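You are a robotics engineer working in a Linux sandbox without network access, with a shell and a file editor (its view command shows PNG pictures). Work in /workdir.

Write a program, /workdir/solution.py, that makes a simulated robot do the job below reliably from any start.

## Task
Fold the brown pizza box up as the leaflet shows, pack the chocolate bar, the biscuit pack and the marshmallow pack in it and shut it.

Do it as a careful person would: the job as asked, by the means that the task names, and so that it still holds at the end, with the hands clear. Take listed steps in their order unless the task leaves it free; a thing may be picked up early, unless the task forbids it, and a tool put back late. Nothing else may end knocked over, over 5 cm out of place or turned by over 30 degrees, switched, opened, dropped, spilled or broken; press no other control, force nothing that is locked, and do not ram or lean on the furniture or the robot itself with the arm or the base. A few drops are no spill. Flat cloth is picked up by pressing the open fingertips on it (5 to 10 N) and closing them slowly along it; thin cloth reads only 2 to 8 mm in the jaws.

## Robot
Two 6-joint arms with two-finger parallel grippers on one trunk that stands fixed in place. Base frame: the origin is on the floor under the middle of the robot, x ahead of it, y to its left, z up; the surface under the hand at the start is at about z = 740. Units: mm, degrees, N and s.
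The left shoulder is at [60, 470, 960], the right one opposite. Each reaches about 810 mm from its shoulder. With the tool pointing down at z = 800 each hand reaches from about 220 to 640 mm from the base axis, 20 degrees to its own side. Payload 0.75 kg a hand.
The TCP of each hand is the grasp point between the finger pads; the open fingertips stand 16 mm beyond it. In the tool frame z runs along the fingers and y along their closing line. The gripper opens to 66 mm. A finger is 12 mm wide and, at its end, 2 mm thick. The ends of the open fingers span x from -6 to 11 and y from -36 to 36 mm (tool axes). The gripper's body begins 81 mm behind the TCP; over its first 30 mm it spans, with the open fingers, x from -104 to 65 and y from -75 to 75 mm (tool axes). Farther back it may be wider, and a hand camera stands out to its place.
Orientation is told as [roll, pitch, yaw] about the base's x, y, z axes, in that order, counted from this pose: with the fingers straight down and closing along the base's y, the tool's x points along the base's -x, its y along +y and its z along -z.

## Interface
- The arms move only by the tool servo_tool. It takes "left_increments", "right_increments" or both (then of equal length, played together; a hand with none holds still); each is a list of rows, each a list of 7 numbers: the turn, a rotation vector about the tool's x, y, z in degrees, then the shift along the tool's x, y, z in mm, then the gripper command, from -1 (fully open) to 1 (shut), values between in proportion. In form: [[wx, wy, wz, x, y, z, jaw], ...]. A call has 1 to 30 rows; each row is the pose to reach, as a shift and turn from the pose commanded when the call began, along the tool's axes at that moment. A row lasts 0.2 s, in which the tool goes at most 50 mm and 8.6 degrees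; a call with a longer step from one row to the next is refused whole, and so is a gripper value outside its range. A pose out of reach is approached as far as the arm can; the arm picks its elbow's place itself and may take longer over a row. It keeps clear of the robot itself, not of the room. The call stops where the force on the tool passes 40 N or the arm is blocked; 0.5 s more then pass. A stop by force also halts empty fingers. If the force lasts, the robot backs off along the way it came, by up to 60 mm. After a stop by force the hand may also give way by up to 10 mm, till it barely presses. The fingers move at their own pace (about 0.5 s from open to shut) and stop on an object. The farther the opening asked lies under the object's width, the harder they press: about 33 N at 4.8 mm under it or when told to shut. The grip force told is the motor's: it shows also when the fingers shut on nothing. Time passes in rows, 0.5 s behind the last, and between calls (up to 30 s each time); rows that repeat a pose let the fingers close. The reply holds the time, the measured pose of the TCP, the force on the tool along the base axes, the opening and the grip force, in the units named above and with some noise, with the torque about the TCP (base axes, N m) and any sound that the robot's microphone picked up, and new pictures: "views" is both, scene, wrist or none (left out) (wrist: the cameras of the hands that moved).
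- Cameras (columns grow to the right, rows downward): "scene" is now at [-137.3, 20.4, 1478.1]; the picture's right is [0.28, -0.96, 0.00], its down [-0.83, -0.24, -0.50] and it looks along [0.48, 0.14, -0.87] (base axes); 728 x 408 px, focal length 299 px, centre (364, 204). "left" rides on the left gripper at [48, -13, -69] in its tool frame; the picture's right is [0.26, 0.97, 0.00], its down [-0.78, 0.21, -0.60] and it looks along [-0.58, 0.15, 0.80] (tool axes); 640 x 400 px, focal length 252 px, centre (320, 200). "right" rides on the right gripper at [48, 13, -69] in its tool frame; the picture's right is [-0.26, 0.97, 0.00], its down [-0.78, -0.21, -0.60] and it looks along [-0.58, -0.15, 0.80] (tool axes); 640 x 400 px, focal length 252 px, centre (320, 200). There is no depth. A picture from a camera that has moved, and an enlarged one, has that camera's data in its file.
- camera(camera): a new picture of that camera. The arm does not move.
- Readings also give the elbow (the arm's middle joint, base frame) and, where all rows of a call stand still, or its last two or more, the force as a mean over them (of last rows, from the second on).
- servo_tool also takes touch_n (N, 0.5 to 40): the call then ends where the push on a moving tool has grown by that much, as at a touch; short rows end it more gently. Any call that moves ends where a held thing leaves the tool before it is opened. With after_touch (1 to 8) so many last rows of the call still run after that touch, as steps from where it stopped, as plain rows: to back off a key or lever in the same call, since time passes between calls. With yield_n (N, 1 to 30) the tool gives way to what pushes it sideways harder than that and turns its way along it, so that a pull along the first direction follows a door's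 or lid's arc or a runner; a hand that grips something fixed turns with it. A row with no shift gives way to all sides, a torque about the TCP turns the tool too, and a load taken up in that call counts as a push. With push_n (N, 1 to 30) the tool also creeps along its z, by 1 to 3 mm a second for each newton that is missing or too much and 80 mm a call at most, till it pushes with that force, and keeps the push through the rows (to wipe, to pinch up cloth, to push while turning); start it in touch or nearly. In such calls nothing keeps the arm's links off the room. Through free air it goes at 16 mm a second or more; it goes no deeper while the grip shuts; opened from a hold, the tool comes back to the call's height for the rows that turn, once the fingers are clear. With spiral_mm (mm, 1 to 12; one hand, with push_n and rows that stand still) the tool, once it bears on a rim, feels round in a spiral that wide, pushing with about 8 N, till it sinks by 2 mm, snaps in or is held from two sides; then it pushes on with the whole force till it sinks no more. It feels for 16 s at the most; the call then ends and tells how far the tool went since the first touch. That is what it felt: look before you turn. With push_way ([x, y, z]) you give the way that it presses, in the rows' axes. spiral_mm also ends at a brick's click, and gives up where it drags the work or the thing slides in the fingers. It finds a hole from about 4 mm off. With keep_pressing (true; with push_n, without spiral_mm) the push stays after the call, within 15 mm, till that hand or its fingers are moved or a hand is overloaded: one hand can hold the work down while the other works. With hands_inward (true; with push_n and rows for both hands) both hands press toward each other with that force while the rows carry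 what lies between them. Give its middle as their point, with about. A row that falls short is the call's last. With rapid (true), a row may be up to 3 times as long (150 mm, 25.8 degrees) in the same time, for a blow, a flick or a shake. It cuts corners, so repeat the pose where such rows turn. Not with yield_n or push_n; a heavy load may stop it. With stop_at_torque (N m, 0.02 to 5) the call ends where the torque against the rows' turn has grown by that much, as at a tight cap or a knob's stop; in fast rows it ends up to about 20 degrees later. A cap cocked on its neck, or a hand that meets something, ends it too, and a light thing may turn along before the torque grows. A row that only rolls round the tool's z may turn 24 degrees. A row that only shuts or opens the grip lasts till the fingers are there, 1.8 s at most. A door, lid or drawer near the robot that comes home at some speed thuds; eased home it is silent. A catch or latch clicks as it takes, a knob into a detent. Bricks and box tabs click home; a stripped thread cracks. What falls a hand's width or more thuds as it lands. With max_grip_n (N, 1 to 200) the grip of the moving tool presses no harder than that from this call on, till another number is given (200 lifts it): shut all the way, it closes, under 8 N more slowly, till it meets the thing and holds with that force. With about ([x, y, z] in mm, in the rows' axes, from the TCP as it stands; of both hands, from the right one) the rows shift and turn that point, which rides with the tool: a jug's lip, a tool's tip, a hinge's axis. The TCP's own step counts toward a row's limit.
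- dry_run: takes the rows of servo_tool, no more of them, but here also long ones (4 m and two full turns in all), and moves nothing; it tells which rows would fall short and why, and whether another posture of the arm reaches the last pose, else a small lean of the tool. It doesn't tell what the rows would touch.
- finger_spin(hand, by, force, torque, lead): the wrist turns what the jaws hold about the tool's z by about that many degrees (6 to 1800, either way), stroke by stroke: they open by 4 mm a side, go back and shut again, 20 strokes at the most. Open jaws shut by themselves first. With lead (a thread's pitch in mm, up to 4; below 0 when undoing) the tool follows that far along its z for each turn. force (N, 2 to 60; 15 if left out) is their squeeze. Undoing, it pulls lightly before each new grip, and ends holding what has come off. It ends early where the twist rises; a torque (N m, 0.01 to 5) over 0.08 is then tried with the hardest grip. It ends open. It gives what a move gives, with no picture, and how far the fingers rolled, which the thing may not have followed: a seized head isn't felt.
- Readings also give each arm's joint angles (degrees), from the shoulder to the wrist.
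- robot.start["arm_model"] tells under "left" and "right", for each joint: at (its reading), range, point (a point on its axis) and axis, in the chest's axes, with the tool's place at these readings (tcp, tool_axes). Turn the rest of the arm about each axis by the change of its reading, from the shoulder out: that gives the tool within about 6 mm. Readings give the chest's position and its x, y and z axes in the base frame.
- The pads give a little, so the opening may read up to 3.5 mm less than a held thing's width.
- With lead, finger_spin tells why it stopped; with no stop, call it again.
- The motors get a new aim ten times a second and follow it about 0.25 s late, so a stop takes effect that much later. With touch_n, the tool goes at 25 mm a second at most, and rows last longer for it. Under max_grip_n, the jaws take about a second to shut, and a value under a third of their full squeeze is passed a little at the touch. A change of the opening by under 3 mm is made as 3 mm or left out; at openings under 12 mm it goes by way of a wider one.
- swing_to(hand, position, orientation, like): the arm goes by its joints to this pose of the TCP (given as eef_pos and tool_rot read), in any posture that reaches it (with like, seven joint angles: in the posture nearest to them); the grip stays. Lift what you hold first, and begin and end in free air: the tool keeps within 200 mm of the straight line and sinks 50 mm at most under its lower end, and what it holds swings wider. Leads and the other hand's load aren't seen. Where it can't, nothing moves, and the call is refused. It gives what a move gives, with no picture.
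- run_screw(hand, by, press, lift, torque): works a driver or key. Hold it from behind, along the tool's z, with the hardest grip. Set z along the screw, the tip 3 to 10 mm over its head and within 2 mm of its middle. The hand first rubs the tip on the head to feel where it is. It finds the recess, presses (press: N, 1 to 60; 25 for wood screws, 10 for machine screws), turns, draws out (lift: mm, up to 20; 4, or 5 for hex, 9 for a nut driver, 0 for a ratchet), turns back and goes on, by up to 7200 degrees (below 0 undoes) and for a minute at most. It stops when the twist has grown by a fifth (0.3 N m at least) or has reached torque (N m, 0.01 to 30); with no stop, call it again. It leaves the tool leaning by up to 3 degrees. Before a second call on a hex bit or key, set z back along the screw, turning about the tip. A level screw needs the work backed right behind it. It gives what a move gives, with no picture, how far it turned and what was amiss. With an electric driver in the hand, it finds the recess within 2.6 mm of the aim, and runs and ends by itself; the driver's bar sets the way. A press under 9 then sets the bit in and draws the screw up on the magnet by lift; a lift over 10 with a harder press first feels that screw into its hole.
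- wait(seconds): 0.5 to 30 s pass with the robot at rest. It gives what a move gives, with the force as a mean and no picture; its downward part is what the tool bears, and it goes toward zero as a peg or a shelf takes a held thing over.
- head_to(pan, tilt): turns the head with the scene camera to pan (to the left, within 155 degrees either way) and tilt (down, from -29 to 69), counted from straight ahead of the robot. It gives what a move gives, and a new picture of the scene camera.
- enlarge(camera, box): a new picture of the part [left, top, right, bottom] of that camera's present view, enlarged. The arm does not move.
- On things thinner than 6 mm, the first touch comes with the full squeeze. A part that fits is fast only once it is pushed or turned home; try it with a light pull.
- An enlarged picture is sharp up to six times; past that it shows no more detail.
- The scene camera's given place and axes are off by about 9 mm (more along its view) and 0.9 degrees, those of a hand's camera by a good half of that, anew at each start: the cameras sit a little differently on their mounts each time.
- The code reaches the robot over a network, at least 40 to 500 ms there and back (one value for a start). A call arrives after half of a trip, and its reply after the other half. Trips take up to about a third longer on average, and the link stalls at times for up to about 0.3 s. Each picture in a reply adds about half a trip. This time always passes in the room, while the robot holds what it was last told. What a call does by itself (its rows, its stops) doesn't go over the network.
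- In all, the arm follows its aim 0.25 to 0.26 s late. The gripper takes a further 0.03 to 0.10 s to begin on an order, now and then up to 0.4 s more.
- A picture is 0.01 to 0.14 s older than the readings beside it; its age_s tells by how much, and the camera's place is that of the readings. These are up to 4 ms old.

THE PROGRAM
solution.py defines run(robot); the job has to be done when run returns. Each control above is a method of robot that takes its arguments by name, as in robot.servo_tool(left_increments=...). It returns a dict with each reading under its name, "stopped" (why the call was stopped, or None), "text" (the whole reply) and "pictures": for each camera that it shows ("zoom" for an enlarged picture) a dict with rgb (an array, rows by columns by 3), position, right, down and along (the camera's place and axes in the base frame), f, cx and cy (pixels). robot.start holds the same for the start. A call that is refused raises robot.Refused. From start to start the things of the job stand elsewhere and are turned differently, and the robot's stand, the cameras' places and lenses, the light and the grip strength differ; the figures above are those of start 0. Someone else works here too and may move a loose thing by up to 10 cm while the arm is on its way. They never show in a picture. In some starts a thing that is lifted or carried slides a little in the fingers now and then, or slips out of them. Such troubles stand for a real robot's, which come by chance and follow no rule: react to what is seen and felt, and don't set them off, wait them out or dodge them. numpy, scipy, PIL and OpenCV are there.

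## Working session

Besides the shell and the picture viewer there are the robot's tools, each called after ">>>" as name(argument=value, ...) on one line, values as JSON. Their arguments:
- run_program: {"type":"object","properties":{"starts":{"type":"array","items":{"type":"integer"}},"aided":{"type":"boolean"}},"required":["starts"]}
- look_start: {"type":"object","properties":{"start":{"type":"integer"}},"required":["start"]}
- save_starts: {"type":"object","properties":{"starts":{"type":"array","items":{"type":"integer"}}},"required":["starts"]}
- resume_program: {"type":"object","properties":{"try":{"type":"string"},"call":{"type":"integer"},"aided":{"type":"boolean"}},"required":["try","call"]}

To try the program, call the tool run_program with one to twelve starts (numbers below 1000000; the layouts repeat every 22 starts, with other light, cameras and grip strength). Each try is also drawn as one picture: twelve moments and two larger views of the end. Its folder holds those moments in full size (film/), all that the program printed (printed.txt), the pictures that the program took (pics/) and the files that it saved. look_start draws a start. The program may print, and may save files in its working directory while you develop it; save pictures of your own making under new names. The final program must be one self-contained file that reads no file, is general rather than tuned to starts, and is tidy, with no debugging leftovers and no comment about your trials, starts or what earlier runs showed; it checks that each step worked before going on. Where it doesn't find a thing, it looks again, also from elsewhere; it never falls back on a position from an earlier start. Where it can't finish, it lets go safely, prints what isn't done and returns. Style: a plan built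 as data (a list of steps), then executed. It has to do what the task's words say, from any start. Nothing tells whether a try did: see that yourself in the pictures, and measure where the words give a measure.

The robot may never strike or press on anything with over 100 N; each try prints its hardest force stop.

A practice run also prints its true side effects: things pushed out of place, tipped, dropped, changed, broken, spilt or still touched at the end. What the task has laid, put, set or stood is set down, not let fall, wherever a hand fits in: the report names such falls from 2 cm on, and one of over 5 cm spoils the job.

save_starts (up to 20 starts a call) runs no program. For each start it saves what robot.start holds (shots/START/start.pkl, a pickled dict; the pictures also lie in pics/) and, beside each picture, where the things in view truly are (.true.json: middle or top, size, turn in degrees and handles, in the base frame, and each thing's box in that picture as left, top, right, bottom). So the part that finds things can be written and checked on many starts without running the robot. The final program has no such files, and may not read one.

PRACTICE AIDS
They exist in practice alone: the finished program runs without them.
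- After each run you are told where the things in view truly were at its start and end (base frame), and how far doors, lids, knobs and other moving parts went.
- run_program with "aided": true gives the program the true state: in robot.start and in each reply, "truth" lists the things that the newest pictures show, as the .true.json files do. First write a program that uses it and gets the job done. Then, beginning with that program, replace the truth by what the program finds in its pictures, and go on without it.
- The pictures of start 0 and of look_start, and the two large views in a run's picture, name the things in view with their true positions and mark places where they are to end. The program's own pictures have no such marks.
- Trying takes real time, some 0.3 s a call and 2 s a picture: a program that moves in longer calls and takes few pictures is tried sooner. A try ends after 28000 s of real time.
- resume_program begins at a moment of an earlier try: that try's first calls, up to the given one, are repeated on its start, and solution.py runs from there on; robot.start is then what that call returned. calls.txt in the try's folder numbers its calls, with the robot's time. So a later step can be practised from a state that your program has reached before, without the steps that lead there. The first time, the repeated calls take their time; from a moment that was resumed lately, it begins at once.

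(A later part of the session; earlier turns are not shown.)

```bash
cd /workdir; sed -n 470,917p src/f_job.py
```

```text
    def let_go(self, hand, height=110):
        self.arms.move({hand: [self.relaxed(hand, 0), Goal(width=26), Goal(), Goal(self.arms.pose(hand)[0] + 45 * Z), self.lifted(hand, height)]})

    def fold_ear(self, side, end):
        """One hand holds a side wall leaning out a little, so that its ear swings clear of the floor. A finger of
        the other sweeps the ear round, and the jaws squeeze it toward the wall."""
        hand, sign = 'right' if end > 0 else 'left', SIDES[side]
        name, wall = f'{side} {"back" if end > 0 else "front"} ear', Crease(side + ' side', (91.5 * sign, -40 * end), sign * X, 51.5)
        self.gauge(name, -75, 115)
        held = self.steady(OTHER[hand], wall, end * Y, 86)

        def sweeping(style, angle, lift=0.):
            R, E = turn(Z * np.interp(angle, (-20, 70), (style[1], 0))) @ style[0], turn(Z * sign * end * angle)
            outer, normal = np.sign(sign * R[0, 1]), sign * E @ X
            point = [93.5 * sign, 93.2 * end, 32 + lift] + 40 * end * E @ Y + (CARD / 2 + standoff(R, -outer, normal, 19)) * normal
            width = np.clip(95.5 - sign * point[0] + np.interp(angle, (124, 142), (12, 0)), 14, OPEN)
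            return self.at(point, R, -outer * width / 2, width)
        first, last = self.eye.angle(name) - 18, 154
        styles = [(self.tool(lean, -end * Y, s * X), -veer * end) for lean in range(15, 41, 5) for s in (1, -1) for veer in (0, 20, 35)]
        style = min(styles, key=lambda style: 1 + style[0][2, 2] + abs(style[1]) / 200
                    + self.cost(hand, [sweeping(style, angle) for angle in (first, 0, 40, 100, last)]))
        DEV.log('style', style[0][:, 2] * 10, style[1], [round(self.cost(hand, [sweeping(style, angle)]), 1) for angle in (first, 0, 40, 100, last)])  # DEV
        above = sweeping(style, 0, 45)
        self.go_over(hand, Goal(above.p, above.R, OPEN), height=110, views='wrist')
        self.glance(hand)
        first = self.eye.angle(name) - 18
        self.arms.move({hand: [sweeping(style, first, 40), sweeping(style, first), Goal()]})
        self.arms.move({hand: [sweeping(style, angle) for angle in np.linspace(first, 124, 20)] + [Goal()]}, speed=9)
        DEV.look(self, hand)  # DEV
        DEV.hand(self, hand, 'half', name, side + ' side')  # DEV
        self.arms.move({hand: [sweeping(style, angle) for angle in np.linspace(130, last, 5)] + [Goal()] * 10}, speed=6)
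        DEV.look(self, hand)  # DEV
        DEV.hand(self, hand, 'full', name, side + ' side')  # DEV
        self.arms.move({hand: [sweeping(style, angle) for angle in np.linspace(146, 66, 9)] + [sweeping(style, 66, 70)]}, speed=10)
        self.arms.move({OTHER[hand]: [held(91.5), Goal()]})
        self.let_go(OTHER[hand])
        DEV.look(self, hand)  # DEV
        DEV.hand(self, hand, 'left', name, side + ' side')  # DEV
        self.eye.expect(name, 87, 6)
        self.eye.expect(wall.name, 91, 2)
        self.clear(*HANDS)
        self.recheck()
        self.gauge(wall.name)
        if not 62 < self.gauge(name, -75, 115) < 100:
            raise Failed(f'the {name} does not stay folded')

    def raise_front(self):
        """Lifts the front wall upright by the edge of the inner wall that hangs on it."""
        hand, crease = 'left', Crease('inner', (0, -154.2), -Y, 48.1)
        self.hold('right', np.array([0, 125, CARD]), -Y)
        base = self.choose_base(hand, crease, [(crease.spot(0, 25), 0), (crease.spot(38, 25), 38), (np.array([0, -80, 90]), 15)])
        self.take(hand, crease, base, inset=11)
        radius = crease.length - GRASP

        def carried(front, over):
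            point = on_panel('inner', (0, -154.2 - radius, CARD / 2), {'front': front, 'inner': over})
            return self.at(point, crease.turned(min(15, front + over - 90)) @ base, push=-2 * Z)
        self.arms.move({hand: [carried(*pose) for pose in np.linspace((0, 90), (55, 50), 8)]
                        + [carried(*pose) for pose in np.linspace((55, 50), (92, 25), 8)] + [Goal()] * 14}, views='wrist')
        DEV.hand(self, hand, 'up', 'front', 'rim', 'inner', 'right front ear', 'right side')  # DEV
        self.arms.move({hand: [carried(*pose) for pose in np.linspace((92, 25), (58, 32), 6)]
                        + [Goal(push=REST), Goal(width=30), Goal(width=48), Goal(), self.lifted(hand, 150)]}, views='wrist')
        DEV.hand(self, hand, 'left', 'front', 'rim', 'inner', 'right front ear', 'right side')  # DEV
        for name, angle in (('front', 50), ('rim', 0), ('inner', 32)):
            self.eye.expect(name, angle, 8)

    def roll_inner(self):
        """One fingertip takes the inner wall over and down while the other backs the front wall."""
        hand, crease, base = 'left', Crease('inner', (0, -96.6), -Y, 51.3), self.tool(13, -X, -Y)

        def pushing(front, over, outside=0., squeeze=0.):
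            rim = np.interp(over, (60, 130, 180), (0, 10, 60))
            point = on_panel('inner', (-55, -193, -outside), {'front': front, 'rim': rim, 'inner': over - rim})
            lean = min(35, .8 * (180 - over))
            width = 52 if over < 90 else min(52, (point[1] + 98.1 + np.interp(over, (90, 130), (4, 0))) / np.cos(np.radians(lean)))
            return self.inner(crease, base, point, -lean, width, max(0, width - squeeze), -np.interp(over, (60, 120, 150, 175), (0, 8, 6, 3)) * Z)
        if self.arms.clicks >= 2:
            return self.check_front()
        if not self.arms.goal['right'].push.any():
            self.hold('right', np.array([0, 125, CARD]), -Y)
        front, over = self.eye.angle('front'), self.eye.angle('rim') + self.eye.angle('inner')
        self.go_over(hand, pushing(front, over, 22), height=150)
        names = 'front', 'rim', 'inner', 'right front ear', 'right side', 'left front ear', 'left side'  # DEV
        upright = 90, max(45, over)
        path = np.r_[np.linspace((front, over), upright, 8), np.linspace(upright, (90, 130), 12)]
        self.arms.move({hand: [pushing(*pose) for pose in path] + [Goal()]}, speed=8)
        DEV.hand(self, hand, 'over', *names)  # DEV
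        self.arms.move({hand: [pushing(90, over, 0, np.interp(over, (130, 165, 180), (0, 4, 10))) for over in np.linspace(130, 180, 14)] + [Goal(), Goal(), Goal()]}, speed=6, views='wrist')
        DEV.hand(self, hand, 'shut', *names)  # DEV
        self.lock_tabs()

    def lock_tabs(self):
        """Presses on the rim and eases the squeeze on the walls, till the tabs are heard to click."""
        arms, top, R = self.arms, np.array([65, -91.5, 56.]), self.tool(38, -X, X)
        self.go_over('right', self.at(top + 20 * Z, R, width=0), height=110)
        self.bear_down('right', self.at(top, R), 20)
        for force in (25, 29, 32, 34):
            self.press('right', force)
            arms.move({'left': [Goal(width=0)] + [Goal()] * 4 + [Goal(width=12.5)] + [Goal()] * 5})
            DEV.hand(self, 'right', 'top', 'front', 'rim', 'inner')  # DEV
            if arms.clicks >= 2:
                break
        arms.attempt({'right': [self.relaxed('right', 0), self.at(top - 20 * R[:, 2], R), self.at(top - 35 * R[:, 2] + [0, 90, 25], R)]})
        arms.move({'left': [self.relaxed('left', 0), Goal(width=OPEN), Goal(), Goal(), self.lifted('left', 110)]})
        self.clear(*HANDS)
        self.check_front()

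    def check_front(self):
        for name in ('front', 'rim', 'inner', 'right side', 'left side', 'right front ear', 'left front ear'):
            self.eye.expect(name, 90, 1)
        self.recheck('front')
        if self.eye.angle('front') < 80:
            self.eye.expect('rim', 20, 10)
            self.eye.expect('inner', 70, 10)
            self.arms.clicks = 0
            raise Failed('the tabs have not locked')
        self.eye.expect('front', 90, 1)

    def raise_back(self):
        """Lifts the lid by its flap and draws it taut, which stands the back wall up; then lays it out again."""
        arms, hand, crease = self.arms, 'right', Crease('flap', (0, 331), Y, 41.7)
        self.hold('left', np.array([0, 25, CARD]), Y, 24)
        base = self.choose_base(hand, crease, [(crease.spot(0, 25), 0), (crease.spot(38, 25), 38), (crease.spot(55, 30), -35),
                                               (np.array([0, 40, 260]), 0)])
        self.take(hand, crease, base)

        def carried(back, lid, flap, pull):
            point = on_panel('flap', (0, 331 + crease.length - GRASP, CARD / 2), dict(back=back, lid=lid, flap=flap))
            return self.at(point, crease.turned(back + lid + flap - 90) @ base, push=pull * crease.turned(back + lid) @ Y)

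        def arc(*poses):
            return [carried(*pose) for a, b in zip(poses, poses[1:]) for pose in np.linspace(a, b, 7)[1:]]
        upright, flat = (91, 14, -10, 11), (0, 0, 55, 9)
        arms.move({hand: arc((0, 0, 60, 0), (40, 6, 40, 5), upright) + [Goal()] * 3}, speed=22)
        DEV.look(self, hand); DEV.hand(self, hand, 'up', 'back', 'lid', 'flap')  # DEV
        arms.move({hand: arc(upright, (45, 0, 35, 2), flat)}, speed=22)
        arms.move({hand: [Goal(push=arms.goal[hand].push - 5 * Z)] + [Goal()] * 29})
        DEV.look(self, hand); DEV.hand(self, hand, 'down', 'back', 'lid', 'flap'); DEV.hand(self, 'left')  # DEV
        self.crease_flap(hand, crease, base)

    def crease_flap(self, hand, crease, base):
        """Folds the pinched flap a little past upright; it keeps the spring that will hold the lid shut."""
        self.bend(hand, crease, base, 60, 102)
        self.bend(hand, crease, base, 102, 72)
        self.arms.move({hand: [self.relaxed(hand, 0), Goal(width=40), Goal(), Goal(), self.lifted(hand, 110)]})
        self.clear(*HANDS)
        self.eye.expect('back', 4, 5)
        self.eye.expect('lid', -3, 5)
        self.eye.expect('flap', 56, 8)
        self.eye.limp = {'back', 'lid'}
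        self.recheck('flap')

    def stand_wing(self, side):
        self.stand(Crease(side + ' wing', (87.3 * SIDES[side], 272), SIDES[side] * X, 43.2, 35), (0, 25), 164, 102)

    def lift_lid(self):
        """Takes the lid up by a wing till the back wall stands, and lets it sink to where it stays."""
        arms, hand, wing = self.arms, 'right', 99.
        self.gauge('left wing')
        self.hold('left', np.array([-25, 0, CARD]), Y, 20)

        def carried(base, back, lid, off=0.):
            point = on_panel('right wing', (115 + off, 245, CARD / 2), {'back': back, 'lid': lid, 'right wing': wing})
            return self.at(point, turn(X * (back + lid)) @ turn(Y * (90 - wing)) @ base)
        arc = np.linspace((0, 0), (87, 4), 14)
        base = min((self.tool(lean, -Y, s * X) for lean in (42, 46, 50) for s in (1, -1)),
                   key=lambda base: self.cost(hand, [carried(base, *pose) for pose in arc[[0, 6, 13]]]))
        DEV.log('base', base[:, 2], base[:, 0], [round(self.cost(hand, [carried(base, *pose)]), 1) for pose in arc[[0, 6, 13]]])  # DEV
        DEV.log([np.int32(joints_of(hand, g.p, g.R)).tolist() for g in [carried(base, *pose) for pose in arc[::3]]])  # DEV
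        above = carried(base, 0, 0, 45)
        self.go_over(hand, Goal(above.p, above.R, OPEN), height=120, views='wrist')
        self.glance(hand)
        rest = self.eye.angle('back'), self.eye.angle('lid')
        arms.move({hand: [carried(base, *rest, 45), Goal(width=36), carried(base, *rest), Goal(width=16), Goal(width=0)] + [Goal()] * 4},
                  speed=12, max_grip_n=14)
        DEV.hand(self, hand, 'wing', 'right wing', 'back', 'lid')  # DEV
        if not self.holds_card(hand):
            raise Failed('the wing is not between the fingers')
        arms.move({hand: [carried(base, *pose) for pose in arc[1:]] + [Goal()] * 14}, speed=22)
        DEV.look(self, hand); DEV.hand(self, hand, 'up', 'right wing', 'back', 'lid')  # DEV
        arms.move({hand: [carried(base, *pose) for pose in arc[:4:-1]] + [Goal(), Goal(width=30), Goal(), Goal(), carried(base, *arc[5], 50)]}, speed=22)
        DEV.hand(self, hand, 'left', 'right wing', 'back', 'lid')  # DEV
        self.clear(*HANDS, height=230)
        self.eye.expect('back', 30, 12)
        self.eye.expect('lid', 0, 6)
        self.recheck('back', 'lid')
        if self.eye.angle('back') + self.eye.angle('lid') < 16:
            raise Failed('the lid has not stayed up')

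    # ----- the packs

    def find_pack(self, name):
        """Where a pack lies on the table: x, y, yaw."""
        for pan, tilt in HEAD:
            self.turn_head(pan, tilt)
            if DEV.fake: return DEV.pack(name)  # DEV
            pose, fit = self.eye.fit_pack(self.overview, name)
            DEV.log('pack', name, pose, round(fit, 2), DEV.pack(name))  # DEV
            if fit > .45:
                return pose
        raise Failed(f'the {name} is not to be seen')

    def close_look(self, name, pose):
        """The pose of a pack in the picture that the last move brought from the left hand."""
        if DEV.fake: return pose  # DEV
        near, fit = self.eye.fit_pack(View('left', self.arms.reply['pictures']['left'], self.arms.reply), name, pose)
        DEV.log('near', near, round(fit, 2), DEV.pack(name)); DEV.keep(self, 'left', self.arms.reply['pictures']['left'], {})  # DEV
        if fit < .6 or np.linalg.norm(near - pose) > 22:
            raise Failed(f'the {name} is no longer where it was')
        return near

    def on_pack(self, pose, grasp, height, width=None):
        """The goal that has the fingertips at a height on both sides of a pack's middle."""
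        lean, flip, side = grasp
        way = turn(Z * (pose[2] + flip)) @ X
        R = self.tool(lean, way, side * np.cross(Z, way))
        return Goal(np.r_[pose[:2], TABLE + height] - R @ [low_corner(R), 0, TIP_Z], R, width, REST)

    def slot(self, x, grasp):
        """The pose of a pack that lies in the box at this X."""
        origin, B = self.eye.box()
        return np.r_[(origin + B @ [x, 2, 0])[:2], self.eye.x[Eye.BOX][2] + 90 - grasp[1]]

    def in_box(self, x, grasp, height):
        return self.on_pack(self.slot(x, grasp), grasp, height + CARD)

    def carry(self, start, end, grasp, height=105):
        """Goals that take a pack level from above one pose to above another, turning the way that is easier."""
        ends = [np.r_[end[:2], start[2] + (end[2] - start[2]) % 360 - back] for back in (0, 360)]
        return min(([self.on_pack(pose, grasp, height) for pose in np.linspace(start, end, 10)] for end in ends),
                   key=lambda goals: max(strain('left', goal.p, goal.R) for goal in goals))

    def draw_near(self, name, pose):
        """Draws a pack that lies too far out toward the left shoulder, with the fingertips resting on its top."""
        arms, hand, tall = self.arms, 'left', PACKS[name][0][2]
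        out = unit(np.r_[pose[:2] - SHOULDER[hand][:2], 0])
        way = turn(Z * pose[2]) @ X
        way *= np.sign(way @ np.cross(Z, out))

        def above(R, pose, height, shift=0.):
            return Goal(np.r_[pose[:2], TABLE + tall + height] - shift * out - R @ [low_corner(R), 0, TIP_Z], R, 40, REST)
        R = min((self.tool(lean, out, s * np.cross(Z, out)) for lean in (25, 32, 39, 46) for s in (1, -1)),
                key=lambda R: max(.6, strain(hand, above(R, pose, 0).p, R)) + 1 + R[2, 2])
        self.go_over(hand, above(R, pose, 25), height=100, views='wrist')
        pose = self.close_look(name, pose)
        pull = np.clip(np.linalg.norm(pose[:2] - SHOULDER[hand][:2]) - 560, 30, 110)
        arms.move({hand: [above(R, pose, 8), above(R, pose, -5), Goal(), Goal()]}, speed=6)
        DEV.hand(self, hand, 'on top'); DEV.log(arms.pose(hand)[0] - arms.goal[hand].p)  # DEV
        arms.move({hand: [above(R, pose, -5, pull), Goal()]}, speed=10)
        DEV.look(self, hand); DEV.hand(self, hand, 'drawn'); DEV.log(arms.pose(hand)[0] - arms.goal[hand].p, DEV.pack(name))  # DEV
        if DEV.fake: DEV.things[name]['centre'] = np.array(DEV.things[name]['centre']) - pull * out  # DEV
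        self.clear(hand, height=90)

    def choose_grasp(self, name, pose, down):
        """The best way to hold a pack for its whole journey (lean, flip, side), and what that costs."""
        low = PACKS[name][0][2] - BITE

        def cost(grasp):
            goals = [self.on_pack(pose, grasp, low), *self.carry(pose, self.slot(down, grasp), grasp), self.in_box(down, grasp, low)]
            return max(self.cost('left', goals), 2 + (TABLE - body('left', goals[0])[:, 2].min()) / 30)
        return min((cost(grasp) + grasp[0] / 150, grasp) for grasp in product(range(0, 46, 5), (0, 180), (1, -1)))

    def packed(self, name):
        """Whether the last picture from the head shows this pack in the tray."""
        if DEV.fake: return name in DEV.done  # DEV
        pose, fit = self.eye.fit_pack(self.view, name, inside=True)
        DEV.log('inside', name, (self.eye.box()[1].T @ (np.r_[pose[:2], TABLE] - self.eye.box()[0]))[:2], round(fit, 2))  # DEV
        return fit > .35

    def pick_up(self, name, down):
        """Closes the left hand lightly on a pack; gives the pack's pose and the grasp."""
        arms, hand, (_, wide, tall) = self.arms, 'left', PACKS[name][0]
        for _ in range(3):
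            pose = self.find_pack(name)
            cost, grasp = self.choose_grasp(name, pose, down)
            DEV.log('grasp', grasp, round(cost, 2))  # DEV
            if cost < 1.3 or np.linalg.norm(pose[:2] - SHOULDER[hand][:2]) < 570:
                break
            self.draw_near(name, pose)
        self.go_over(hand, self.on_pack(pose, grasp, 70, OPEN), height=130, views='wrist')
        pose = self.close_look(name, pose)
        arms.move({hand: [self.on_pack(pose, grasp, tall + 14), Goal()]}, speed=14, views='wrist')
        arms.trim(hand)
        pose = self.close_look(name, pose)
        arms.move({hand: [self.on_pack(pose, grasp, tall + 14), self.on_pack(pose, grasp, tall - BITE), Goal()]}, speed=10)
        arms.trim(hand)
        arms.move({hand: [Goal(), Goal(width=0)] + [Goal()] * 8}, max_grip_n=5)
        DEV.hand(self, hand, 'gripped')  # DEV
        if DEV.fake: arms.reply['left_grip_width'] = wide  # DEV
        if abs(arms.width(hand) - wide) > 6:
            raise Failed(f'the {name} is not between the fingers')
        return pose, grasp

    def pack(self, name, down, final):
        """Takes a pack from the table, lowers it into the box at one X and slides it along to another."""
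        arms, hand, (_, wide, tall) = self.arms, 'left', PACKS[name][0]
        if self.packed(name):
            return
        (pose, grasp), low = self.pick_up(name, down), tall - BITE
        try:
            arms.move({hand: self.carry(pose, self.slot(down, grasp), grasp) + [Goal()]}, carrying=True, speed=22)
            arms.trim(hand)
            DEV.hand(self, hand, 'above')  # DEV
            self.recheck()
            path = (down, 90), (down, 55), (down, 18), (max(final, down - 4), 4), (max(final, down - 4), 4), (final, 3), (final, -1.5)
            arms.move({hand: [self.in_box(x, grasp, low + height) for x, height in path] + [Goal(), Goal()]}, carrying=True, speed=10)
        except Failed:
            if abs(arms.width(hand) - wide) < 6:        # it is still held: back on the table with it
                arms.attempt({hand: [self.lifted(hand, 120), self.on_pack(pose, grasp, 105), self.on_pack(pose, grasp, low - 1.5), Goal()]}, speed=12)
            raise
        DEV.look(self, hand); DEV.hand(self, hand, 'down')  # DEV
        arms.move({hand: [Goal(width=arms.width(hand) + 7), Goal(), Goal(), Goal(), self.lifted(hand, 90)]}, speed=14)
        self.clear(hand, height=130)
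        self.recheck()
        DEV.packed(name)  # DEV
        if not self.packed(name):
            raise Failed(f'the {name} is not to be seen in the box')

    # ----- the lid

    def swing_lid(self, end):
        """The right fingertips take the lid over from behind, and hold it at that angle; the left ones back the box."""
        arms, hand = self.arms, 'right'
        start, R = (self.eye.angle('back'), self.eye.angle('lid')), self.tool(45, Y, -Y)
        self.go_over('left', self.at(np.array([0, -120, 30]), R, width=0), height=110, check=True)
        arms.move({'left': [self.at(np.array([0, -100, 28]), R), Goal()]}, speed=6)

        def pushing(style, back, lid, radius=130., off=0.):
            (steep, side), L = style, turn(X * (back + lid))
            R = self.tool(np.interp(back + lid, (70, 150), (steep, 35)), -Y, side * X)
            corner = 8.5 * np.clip(8 * R[:, 0] @ L[:, 2], -1, 1)
            point = on_panel('lid', (0, 147.5 + radius + corner * np.sign(R[2, 0]), -off), dict(back=back, lid=lid))
            return self.at(point - R[:, 0] * (2.5 + corner - low_corner(R)), R, width=OPEN)
        upright = 88, np.clip(sum(start) - 80, 8, end)
        style = min(product((50, 56, 62), (1, -1)), key=lambda style: self.cost(
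            hand, [pushing(style, *start, 215, 16), pushing(style, *start, 130, 16), pushing(style, *upright), pushing(style, 90, end)]) - style[0] / 200)
        DEV.log('style', style, np.array(start))  # DEV
        self.go_over(hand, pushing(style, *start, 215 if sum(start) < 80 else 130, 16), height=200 if sum(start) < 50 else 270)
        arms.move({hand: [pushing(style, *start, 130, 16)] + [pushing(style, *pose) for pose in np.linspace(start, upright, 10)]
                   + [pushing(style, *pose) for pose in np.linspace(upright, (90, end), 12)] + [Goal(), Goal()]}, speed=14)
        DEV.hand(self, hand, 'over', 'back', 'lid', 'flap', 'right wing', 'left wing')  # DEV
        self.eye.expect('back', 89, 2)
        self.eye.expect('lid', end, 3)
        self.eye.expect('flap', self.eye.angle('flap'), 2)
        arms.move({'left': [self.at(np.array([0, -140, 55]), R), self.at(np.array([0, -150, 150]), R)]})
        self.recheck()
        DEV.state(self, 'swung')  # DEV
        if abs(self.eye.angle('lid') - end) > 12:
            raise Failed('the lid has not come over')

    def tip(self, hand, x, finger=0.):
        """Where a place on the fingertips' edge truly is, in the box frame."""
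        (p, R), (origin, B) = self.arms.pose(hand), self.eye.box()
        return B.T @ (p + R @ [x, finger, TIP_Z] - origin)

    def back_up(self):
        """Stands the right fingertips against the top of the back wall."""
        R = min((self.tool(38, -Y, side * X) for side in (1, -1)), key=lambda R: self.cost('right', [self.at(np.array([0, 125, 35]), R)]))
        self.go_over('right', self.at(np.array([0, 135, 36]), R, width=OPEN), height=150)
        self.eye.expect('back', 86, 3)
        self.recheck()
        wall = on_panel('back', (0, 141, 0), {'back': self.eye.angle('back')})
        self.arms.move({'right': [self.at(wall - 17 * R[:, 0] * np.sign(R[2, 0]), R), Goal()]}, speed=6)

    def tuck_flap(self, fold):
        """One left fingertip folds the flap in by that angle and the other takes the lid down; the right ones back the box."""
        arms, hand, radius, width = self.arms, 'left', 24., 33.
        rest, R = self.eye.angle('flap'), self.tool(45, Y, -Y)
        names = 'back', 'lid', 'flap', 'right wing', 'left wing'  # DEV

        def on_flap(lid, flap, off=0.):
            """The place for the fingertip, when the lid would stand at that angle on an upright back wall."""
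            back = min(90, self.eye.angle('back'))
            return on_panel('flap', (0, 331 + radius, -off), dict(back=back, lid=lid + 90 - back, flap=flap))

        def guiding(lid, flap, off=0., shift=REST, down=0.):
            push = turn(X * (90 + lid + flap)) @ Z * max(0, flap - rest) * .16 - down * Z
            return self.at(on_flap(lid, flap, off) + shift, R, width / 2, width, push)

        def guide(poses, shift, down=0., speed=6):
            """Gives the shift that makes up for what the fingertip lags."""
            goals = [guiding(*pose, 0, shift, down) for pose in poses]
            arms.move({hand: goals + [Goal(), Goal()], 'right': [Goal(push=-goal.push * [1, 1, 0]) for goal in goals]}, speed=speed)
            DEV.look(self, hand); DEV.hand(self, hand, f'guided {shift}', *names); DEV.hand(self, 'right')  # DEV
            return np.clip(shift + on_flap(*poses[-1]) - self.tip(hand, 2.5, width / 2), -9, 9)
        start = np.array([self.eye.angle('lid') + self.eye.angle('back') - 90, rest])
        self.go_over(hand, guiding(*start, 20), height=160)
        DEV.look(self, hand); DEV.hand(self, hand, 'above', *names)  # DEV
        arms.move({hand: [guiding(*start), guiding(*start + [4, 10]), Goal()]}, speed=6)
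        DEV.look(self, hand); DEV.hand(self, hand, 'taken', *names)  # DEV
        self.back_up()
        DEV.hand(self, 'right', 'backed', *names); DEV.state(self)  # DEV
        shift = guide(np.linspace(start + [4, 10], (68, fold - 14), 8), REST, speed=8)
        for lid in (71, 74):
            self.eye.expect('lid', lid, 4)
            self.eye.expect('flap', fold - 10, 8)
            shift = guide([(lid, fold - 4)], shift)
            self.recheck()
            DEV.state(self)  # DEV
        for lid in (77, 80, 83):
            shift = guide([(lid, fold)], shift, 2)
        top = self.tip(hand, 2.5, -width / 2)
        path = [self.at(top, self.tool(lean, Y, -Y), -w / 2, w, -2 * Z) for lean, w in ((38, 33), (31, 33), (25, 37), (22, 44), (22, 51), (22, 58))]
        arms.move({hand: path + [Goal()], 'right': [Goal(push=REST)]}, spin=4)
        DEV.look(self, hand); DEV.hand(self, hand, 'rolled', *names)  # DEV
        self.press_lid(self.tool(22, Y, -Y), min(top[1], -62), 58)
        arms.move({'right': [Goal(arms.goal['right'].p + self.eye.box()[1] @ Y * 20)]})

    def press_lid(self, R, y, width):
        """The rear left fingertip presses the lid down level with the rim, and waits for the creases to settle."""
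        arms, hand = self.arms, 'left'
        goals = [self.at(np.array([0, y, z]), R, -width / 2, width, -push * Z) for z, push in ((66, 1), (54, 3))]
        for _ in range(4):
            arms.move({hand: goals + [Goal()] * 3}, speed=5)
            DEV.look(self, hand); DEV.hand(self, hand, 'pressed', 'back', 'lid', 'flap', 'right wing', 'left wing')  # DEV
            excess = self.tip(hand, 2.5, -width / 2)[2] - 53.5
            if excess < 1.2 or arms.force(hand)[2] > 12:
                break
            goals = [Goal(push=arms.goal[hand].push - min(3, 1 + excess / 2) * Z)]
        arms.move({hand: [Goal()] * 25})
        arms.move({hand: [self.relaxed(hand, 0), self.lifted(hand, 130)]}, speed=8)

    def gape(self):
        """Clears the hands and tells by what angle the lid stands open."""
        self.clear(*HANDS)
        for name in ('back', 'lid', 'flap'):
            self.eye.expect(name, 90, 3)
        self.recheck('back', 'lid')
        DEV.state(self)  # DEV
        return 180 - self.eye.angle('back') - self.eye.angle('lid')

    def shut(self):
        """Swings the lid over and tucks its flap in; each new attempt folds the flap a little farther."""
        gape = 180 - self.eye.angle('back') - self.eye.angle('lid')
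        if gape > 14:
            self.swing_lid(62)
            self.tuck += 3
            self.tuck_flap(self.tuck)
            gape = self.gape()
        if 3 < gape <= 14:
            R = self.tool(22, Y, -Y)
            self.go_over('left', self.at(np.array([0, -66, 105]), R, width=0), check=True)
            self.press_lid(R, -66, 0)
            gape = self.gape()
        if gape > 5:
            self.eye.expect('flap', 60 if gape > 14 else 90, 8)
            raise Failed('the lid does not stay shut')
```

```bash
cd /workdir; cat src/g_plan.py src/e_move.py src/a_head.py; cat build.py; cat S
```

```text
# ------------------------------------------------------------------------------------------- the plan

CLOSE, NEAR = (10, 14, 3.5), (14, 20, 20)               # how near its station the box has to be: x, y, yaw
TRIES = 4
TRIES = 3  # DEV
# Each step: what it does, how near its station the box is brought first (None: left where it is), action, arguments.
PLAN = [
    ('find the blank', None, Job.survey, ()),
    ('find where the hands truly are', None, Job.calibrate, ()),
    ('stand the right side up', CLOSE, Job.stand_side, ('right',)),
    ('stand the left side up', CLOSE, Job.stand_side, ('left',)),
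    ('fold the right front ear in', CLOSE, Job.fold_ear, ('right', -1)),
    ('fold the left front ear in', CLOSE, Job.fold_ear, ('left', -1)),
    ('fold the right back ear in', CLOSE, Job.fold_ear, ('right', 1)),
    ('fold the left back ear in', CLOSE, Job.fold_ear, ('left', 1)),
    ('raise the front wall', CLOSE, Job.raise_front, ()),
    ('roll the inner wall over and lock its tabs', None, Job.roll_inner, ()),
    ('crease the back wall and fold the flap', CLOSE, Job.raise_back, ()),
    ('fold the left wing', CLOSE, Job.stand_wing, ('left',)),
    ('fold the right wing', CLOSE, Job.stand_wing, ('right',)),
    ('raise the back wall', CLOSE, Job.lift_lid, ()),
    ('pack the chocolate bar', NEAR, Job.pack, ('chocolate bar', -42, -42)),
    ('pack the biscuit pack', None, Job.pack, ('biscuit pack', 20, -9)),
    ('pack the marshmallow pack', None, Job.pack, ('marshmallow pack', 51, 47)),
    ('shut the lid and tuck its flap in', None, Job.shut, ())]


def perform(robot, job, words, slack, action, arguments):
    """Does a step; after a failure the hands withdraw, the box is looked at anew and the step begins again."""
    for attempt in range(TRIES):
        try:
            if attempt and job.overview:
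                job.recheck(*job.eye.limp)
            if slack:
                job.drag(np.array(slack) / (1.4 if attempt else 1))
            action(job, *arguments)
            return True
        except (Failed, robot.Refused) as trouble:
            print(f'{words}: {trouble}')
            DEV.trouble(job)  # DEV
            job.withdraw()
    return False


def run(robot):
    job = Job(robot)
    for k, step in enumerate(PLAN):
        if not perform(robot, job, *step):
            print('Not done:', '; '.join(words for words, *_ in PLAN[k:]))
            return
    print('The box is folded, packed and shut.')
# --------------------------------------------------------------------------------------------- moving

OPEN = 66.


def limited(last, pose):
    """The pose, or as much of the way to it as one row can go."""
    step, twist = pose[0] - last[0], turn_of(pose[1] @ last[1].T)
    share = 1 / max(1, np.linalg.norm(step) / 49, np.linalg.norm(twist) / 8.4)
    return last[0] + share * step, turn(share * twist) @ last[1]


class Goal:
    """Where a hand is to be: its true pose, its opening and the force it is to exert (base frame).

    What is left out stays as it was. A goal marked free is reached by the joints instead of on a line.
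    """

    def __init__(self, p=None, R=None, width=None, push=None, free=False):
        self.p, self.R, self.width, self.push, self.free = p, R, width, push, free

    def after(self, last):
        return Goal(*[getattr(last, k) if getattr(self, k) is None else getattr(self, k)
                      for k in ('p', 'R', 'width', 'push')], self.free)


class Arms:
    """Moves the hands to true poses, allowing for joint offsets, joint friction and softness."""

    def __init__(self, robot, eye):
        self.robot, self.eye, self.reply = robot, eye, robot.start
        self.goal, self.sent, self.q, self.way, self.clicks = {}, {}, {}, {}, 0
        for hand in HANDS:
            self.take_over(hand, min(OPEN, self.width(hand)))

    def call(self, name, **arguments):
        reply = getattr(self.robot, name)(**arguments)
        DEV.called(reply)  # DEV
        if 'left_eef_pos' in reply:
            self.reply = reply
            self.clicks += ''.join(re.findall('heard.*', reply['text'])).count('click')
        return reply

    def width(self, hand):
        return self.reply[hand + '_grip_width']

    def grip(self, hand):
        return self.reply[hand + '_grasp_force']

    def force(self, hand):
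        return np.array(self.reply[hand + '_contact_force'], float)

    def torque(self, hand):
        return np.array(self.reply[hand + '_wrist_torque'], float)

    def pose(self, hand):
        """Where the hand truly is."""
        return chain(hand, joints_of(hand, *read_pose(self.reply, hand)) + self.eye.offsets(hand))[:2]

    def take_over(self, hand, width):
        """Starts afresh from where the hand is read to be."""
        self.sent[hand] = read_pose(self.reply, hand)
        self.q[hand], self.way[hand] = joints_of(hand, *self.sent[hand]), np.zeros(6)
        self.goal[hand] = Goal(*self.pose(hand), width, np.zeros(3))

    def trim(self, hand):
        """In free air: takes what the hand lies off its goal into the next move."""
        if DEV.fake: return  # DEV
        (p, R), (p_goal, R_goal) = read_pose(self.reply, hand), chain(hand, self.q[hand])[:2]
        self.sent[hand] = (self.sent[hand][0] + .8 * (p - p_goal), turn(.8 * turn_of(R @ R_goal.T)) @ self.sent[hand][1])

    def rows(self, hand, goals, speed, spin):
        rows, last = [], self.goal[hand]
        for goal in goals:
            goal = goal.after(last)
            if goal.free:
                qa, qb = joints_of(hand, last.p, last.R), joints_of(hand, goal.p, goal.R)

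                def between(u):
                    return chain(hand, qa + u * (qb - qa))[:2]
            else:
                def between(u):
                    return last.p + u * (goal.p - last.p), turn(u * turn_of(goal.R @ last.R.T)) @ last.R
            poses = [between(u) for u in np.linspace(0, 1, 9)]
            count = 8 * max(max(np.linalg.norm(b[0] - a[0]) / speed, np.linalg.norm(turn_of(b[1] @ a[1].T)) / spin)
                            for a, b in zip(poses, poses[1:]))
            count = max(1, int(np.ceil(max(count, np.linalg.norm(goal.push - last.push) / 7) - 1e-3)))
            rows += [Goal(*between(u), goal.width, last.push + u * (goal.push - last.push))
                     for u in np.arange(1, count + 1) / count]
            last = goal
        return rows

    def command(self, hand, goal):
        """The pose to ask for, so that the hand comes to its goal."""
        q = joints_of(hand, goal.p, goal.R) - self.eye.offsets(hand)
        self.way[hand] = np.clip(self.way[hand] * (not goal.push.any()) + wrap(q - self.q[hand]) / .1, -1, 1)
        self.q[hand] = q
        if DEV.fake: return goal.p, goal.R  # DEV
        p, _, points, axes = chain(hand, q)
        lead = PLAY * self.way[hand] + np.cross(axes, p - points) @ goal.push / 1000 / STIFFNESS
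        lead[1] -= .23 + .0031 * (np.linalg.norm((p - SHOULDER[hand])[:2]) - 450)
        lead[4] -= .12
        return chain(hand, q + lead)[:2]

    def move(self, paths, speed=28., spin=6.5, views=None, carrying=False, **options):
        """Takes each hand named through its goals; a hand that presses on something keeps pressing."""
        paths = {hand: self.rows(hand, goals, speed, spin) for hand, goals in paths.items()}
        paths.update({hand: [goal] for hand, goal in self.goal.items() if hand not in paths and goal.push.any()})
        count = max(map(len, paths.values()))
        for first in range(0, count, 30):
            arguments = dict(options, views=views) if views and first + 30 >= count else dict(options)
            for hand, rows in paths.items():
                (p0, R0), increments = self.sent[hand], []
                for k in range(first, min(count, first + 30)):
                    self.goal[hand] = goal = rows[min(k, len(rows) - 1)]
                    self.sent[hand] = p, R = limited(self.sent[hand], self.command(hand, goal))
                    increments.append(np.r_[turn_of(R0.T @ R), R0.T @ (p - p0), 1 - 2 * goal.width / OPEN].tolist())
                arguments[hand + '_increments'] = increments
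            reply = self.call('servo_tool', **arguments)
            trouble = reply['stopped'] or ''.join(re.findall('.*out of reach.*', reply['text']))
            if trouble:
                row = re.search(r'row (\d+)', trouble)
                done = first + (int(row[1]) if row else 0)
                rest = {hand: rows[min(done, len(rows) - 1):] for hand, rows in paths.items()}
                for hand in paths:
                    self.take_over(hand, rest[hand][0].width)
                if carrying or not row or 'held thing' not in trouble:
                    raise Stopped(f'a move ended early: {trouble}')
                return self.move(rest, speed, spin, views, **options)
        return reply

    def attempt(self, paths, **options):
        """A move that may well be stopped; tells whether it ran to its end."""
        try:
            return bool(self.move(paths, **options))
        except Stopped:
            return False

"""Folds a pizza box from its flat blank, packs three packs in it and shuts it.

Lengths are in mm, angles in degrees, forces in N. The box frame has its origin on the table under the
middle of the box's floor, Y toward the lid, X toward the box's right side and Z up.
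"""
import re
from itertools import product

import cv2
import numpy as np
from scipy.spatial.transform import Rotation

TABLE = 740.
HANDS = ('left', 'right')
X, Y, Z = np.eye(3)


class Failed(Exception):
    """A step could not be done."""


class Stopped(Failed):
    """A move ended early."""


def unit(v):
    return np.asarray(v, float) / np.linalg.norm(v)


def turn(vector):
    """The rotation matrix of a rotation vector."""
    return cv2.Rodrigues(np.radians(np.asarray(vector, float)))[0]


def turn_of(R):
    return np.degrees(Rotation.from_matrix(R).as_rotvec())


def frame(z, y):
    """Tool axes with the fingers along z, closing as nearly along y as that allows."""
    z = unit(z)
    y = unit(y - z * (y @ z))
    return np.c_[np.cross(y, z), y, z]


def wrap(angle):
    return (angle + 180) % 360 - 180


"""python3 build.py EXPERIMENT.py [RUNDIR K]   |   python3 build.py final"""
import sys,glob,base64,pickle,re,py_compile
parts=[open(f).read() for f in sorted(glob.glob('/workdir/src/[a-f]_*.py'))]
if sys.argv[1]=='final':
    t=''.join(parts)+open('/workdir/src/g_plan.py').read()
    t=''.join(l for l in t.splitlines(True) if not l.rstrip().endswith('# DEV'))
else:
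    res=None
    if len(sys.argv)>2:
        d=glob.glob(f'/workdir/runs/{sys.argv[2]}*')[0]; k=-1 if sys.argv[3][0]=='s' else int(sys.argv[3]); raw=open(f'{d}/ck{k:02d}.pkl' if k>=0 else f'{d}/{sys.argv[3]}.pkl','rb').read()
        D=pickle.loads(raw); D['n']=int(sys.argv[4]) if len(sys.argv)>4 else D['n']; res=(k,base64.b64encode(pickle.dumps(D)).decode()); print('resume',d.split('/')[-1],'call',D['n'])
    t=''.join(parts)+open('/workdir/src/g_plan.py').read()+'\n'+open('/workdir/dev/hooks.py').read()+f'RESUME = {res!r}\n'+open(sys.argv[1]).read()+'\n'+open('/workdir/dev/run.py').read()
open('/workdir/solution.py','w').write(t); py_compile.compile('/workdir/solution.py',doraise=True)
#!/bin/bash
# short log: S RUNDIRPREFIX [regex] [cols]
for d in /workdir/runs/$1*; do echo "# ${d##*/}"; cat $d/log.txt | grep -E "${2:-TROUBLE|STOP|GAVE|END|gauge|sought|poor|heard}" | sed 's/  */ /g; s/\[ /[/g' | cut -c1-${3:-170}; done
```

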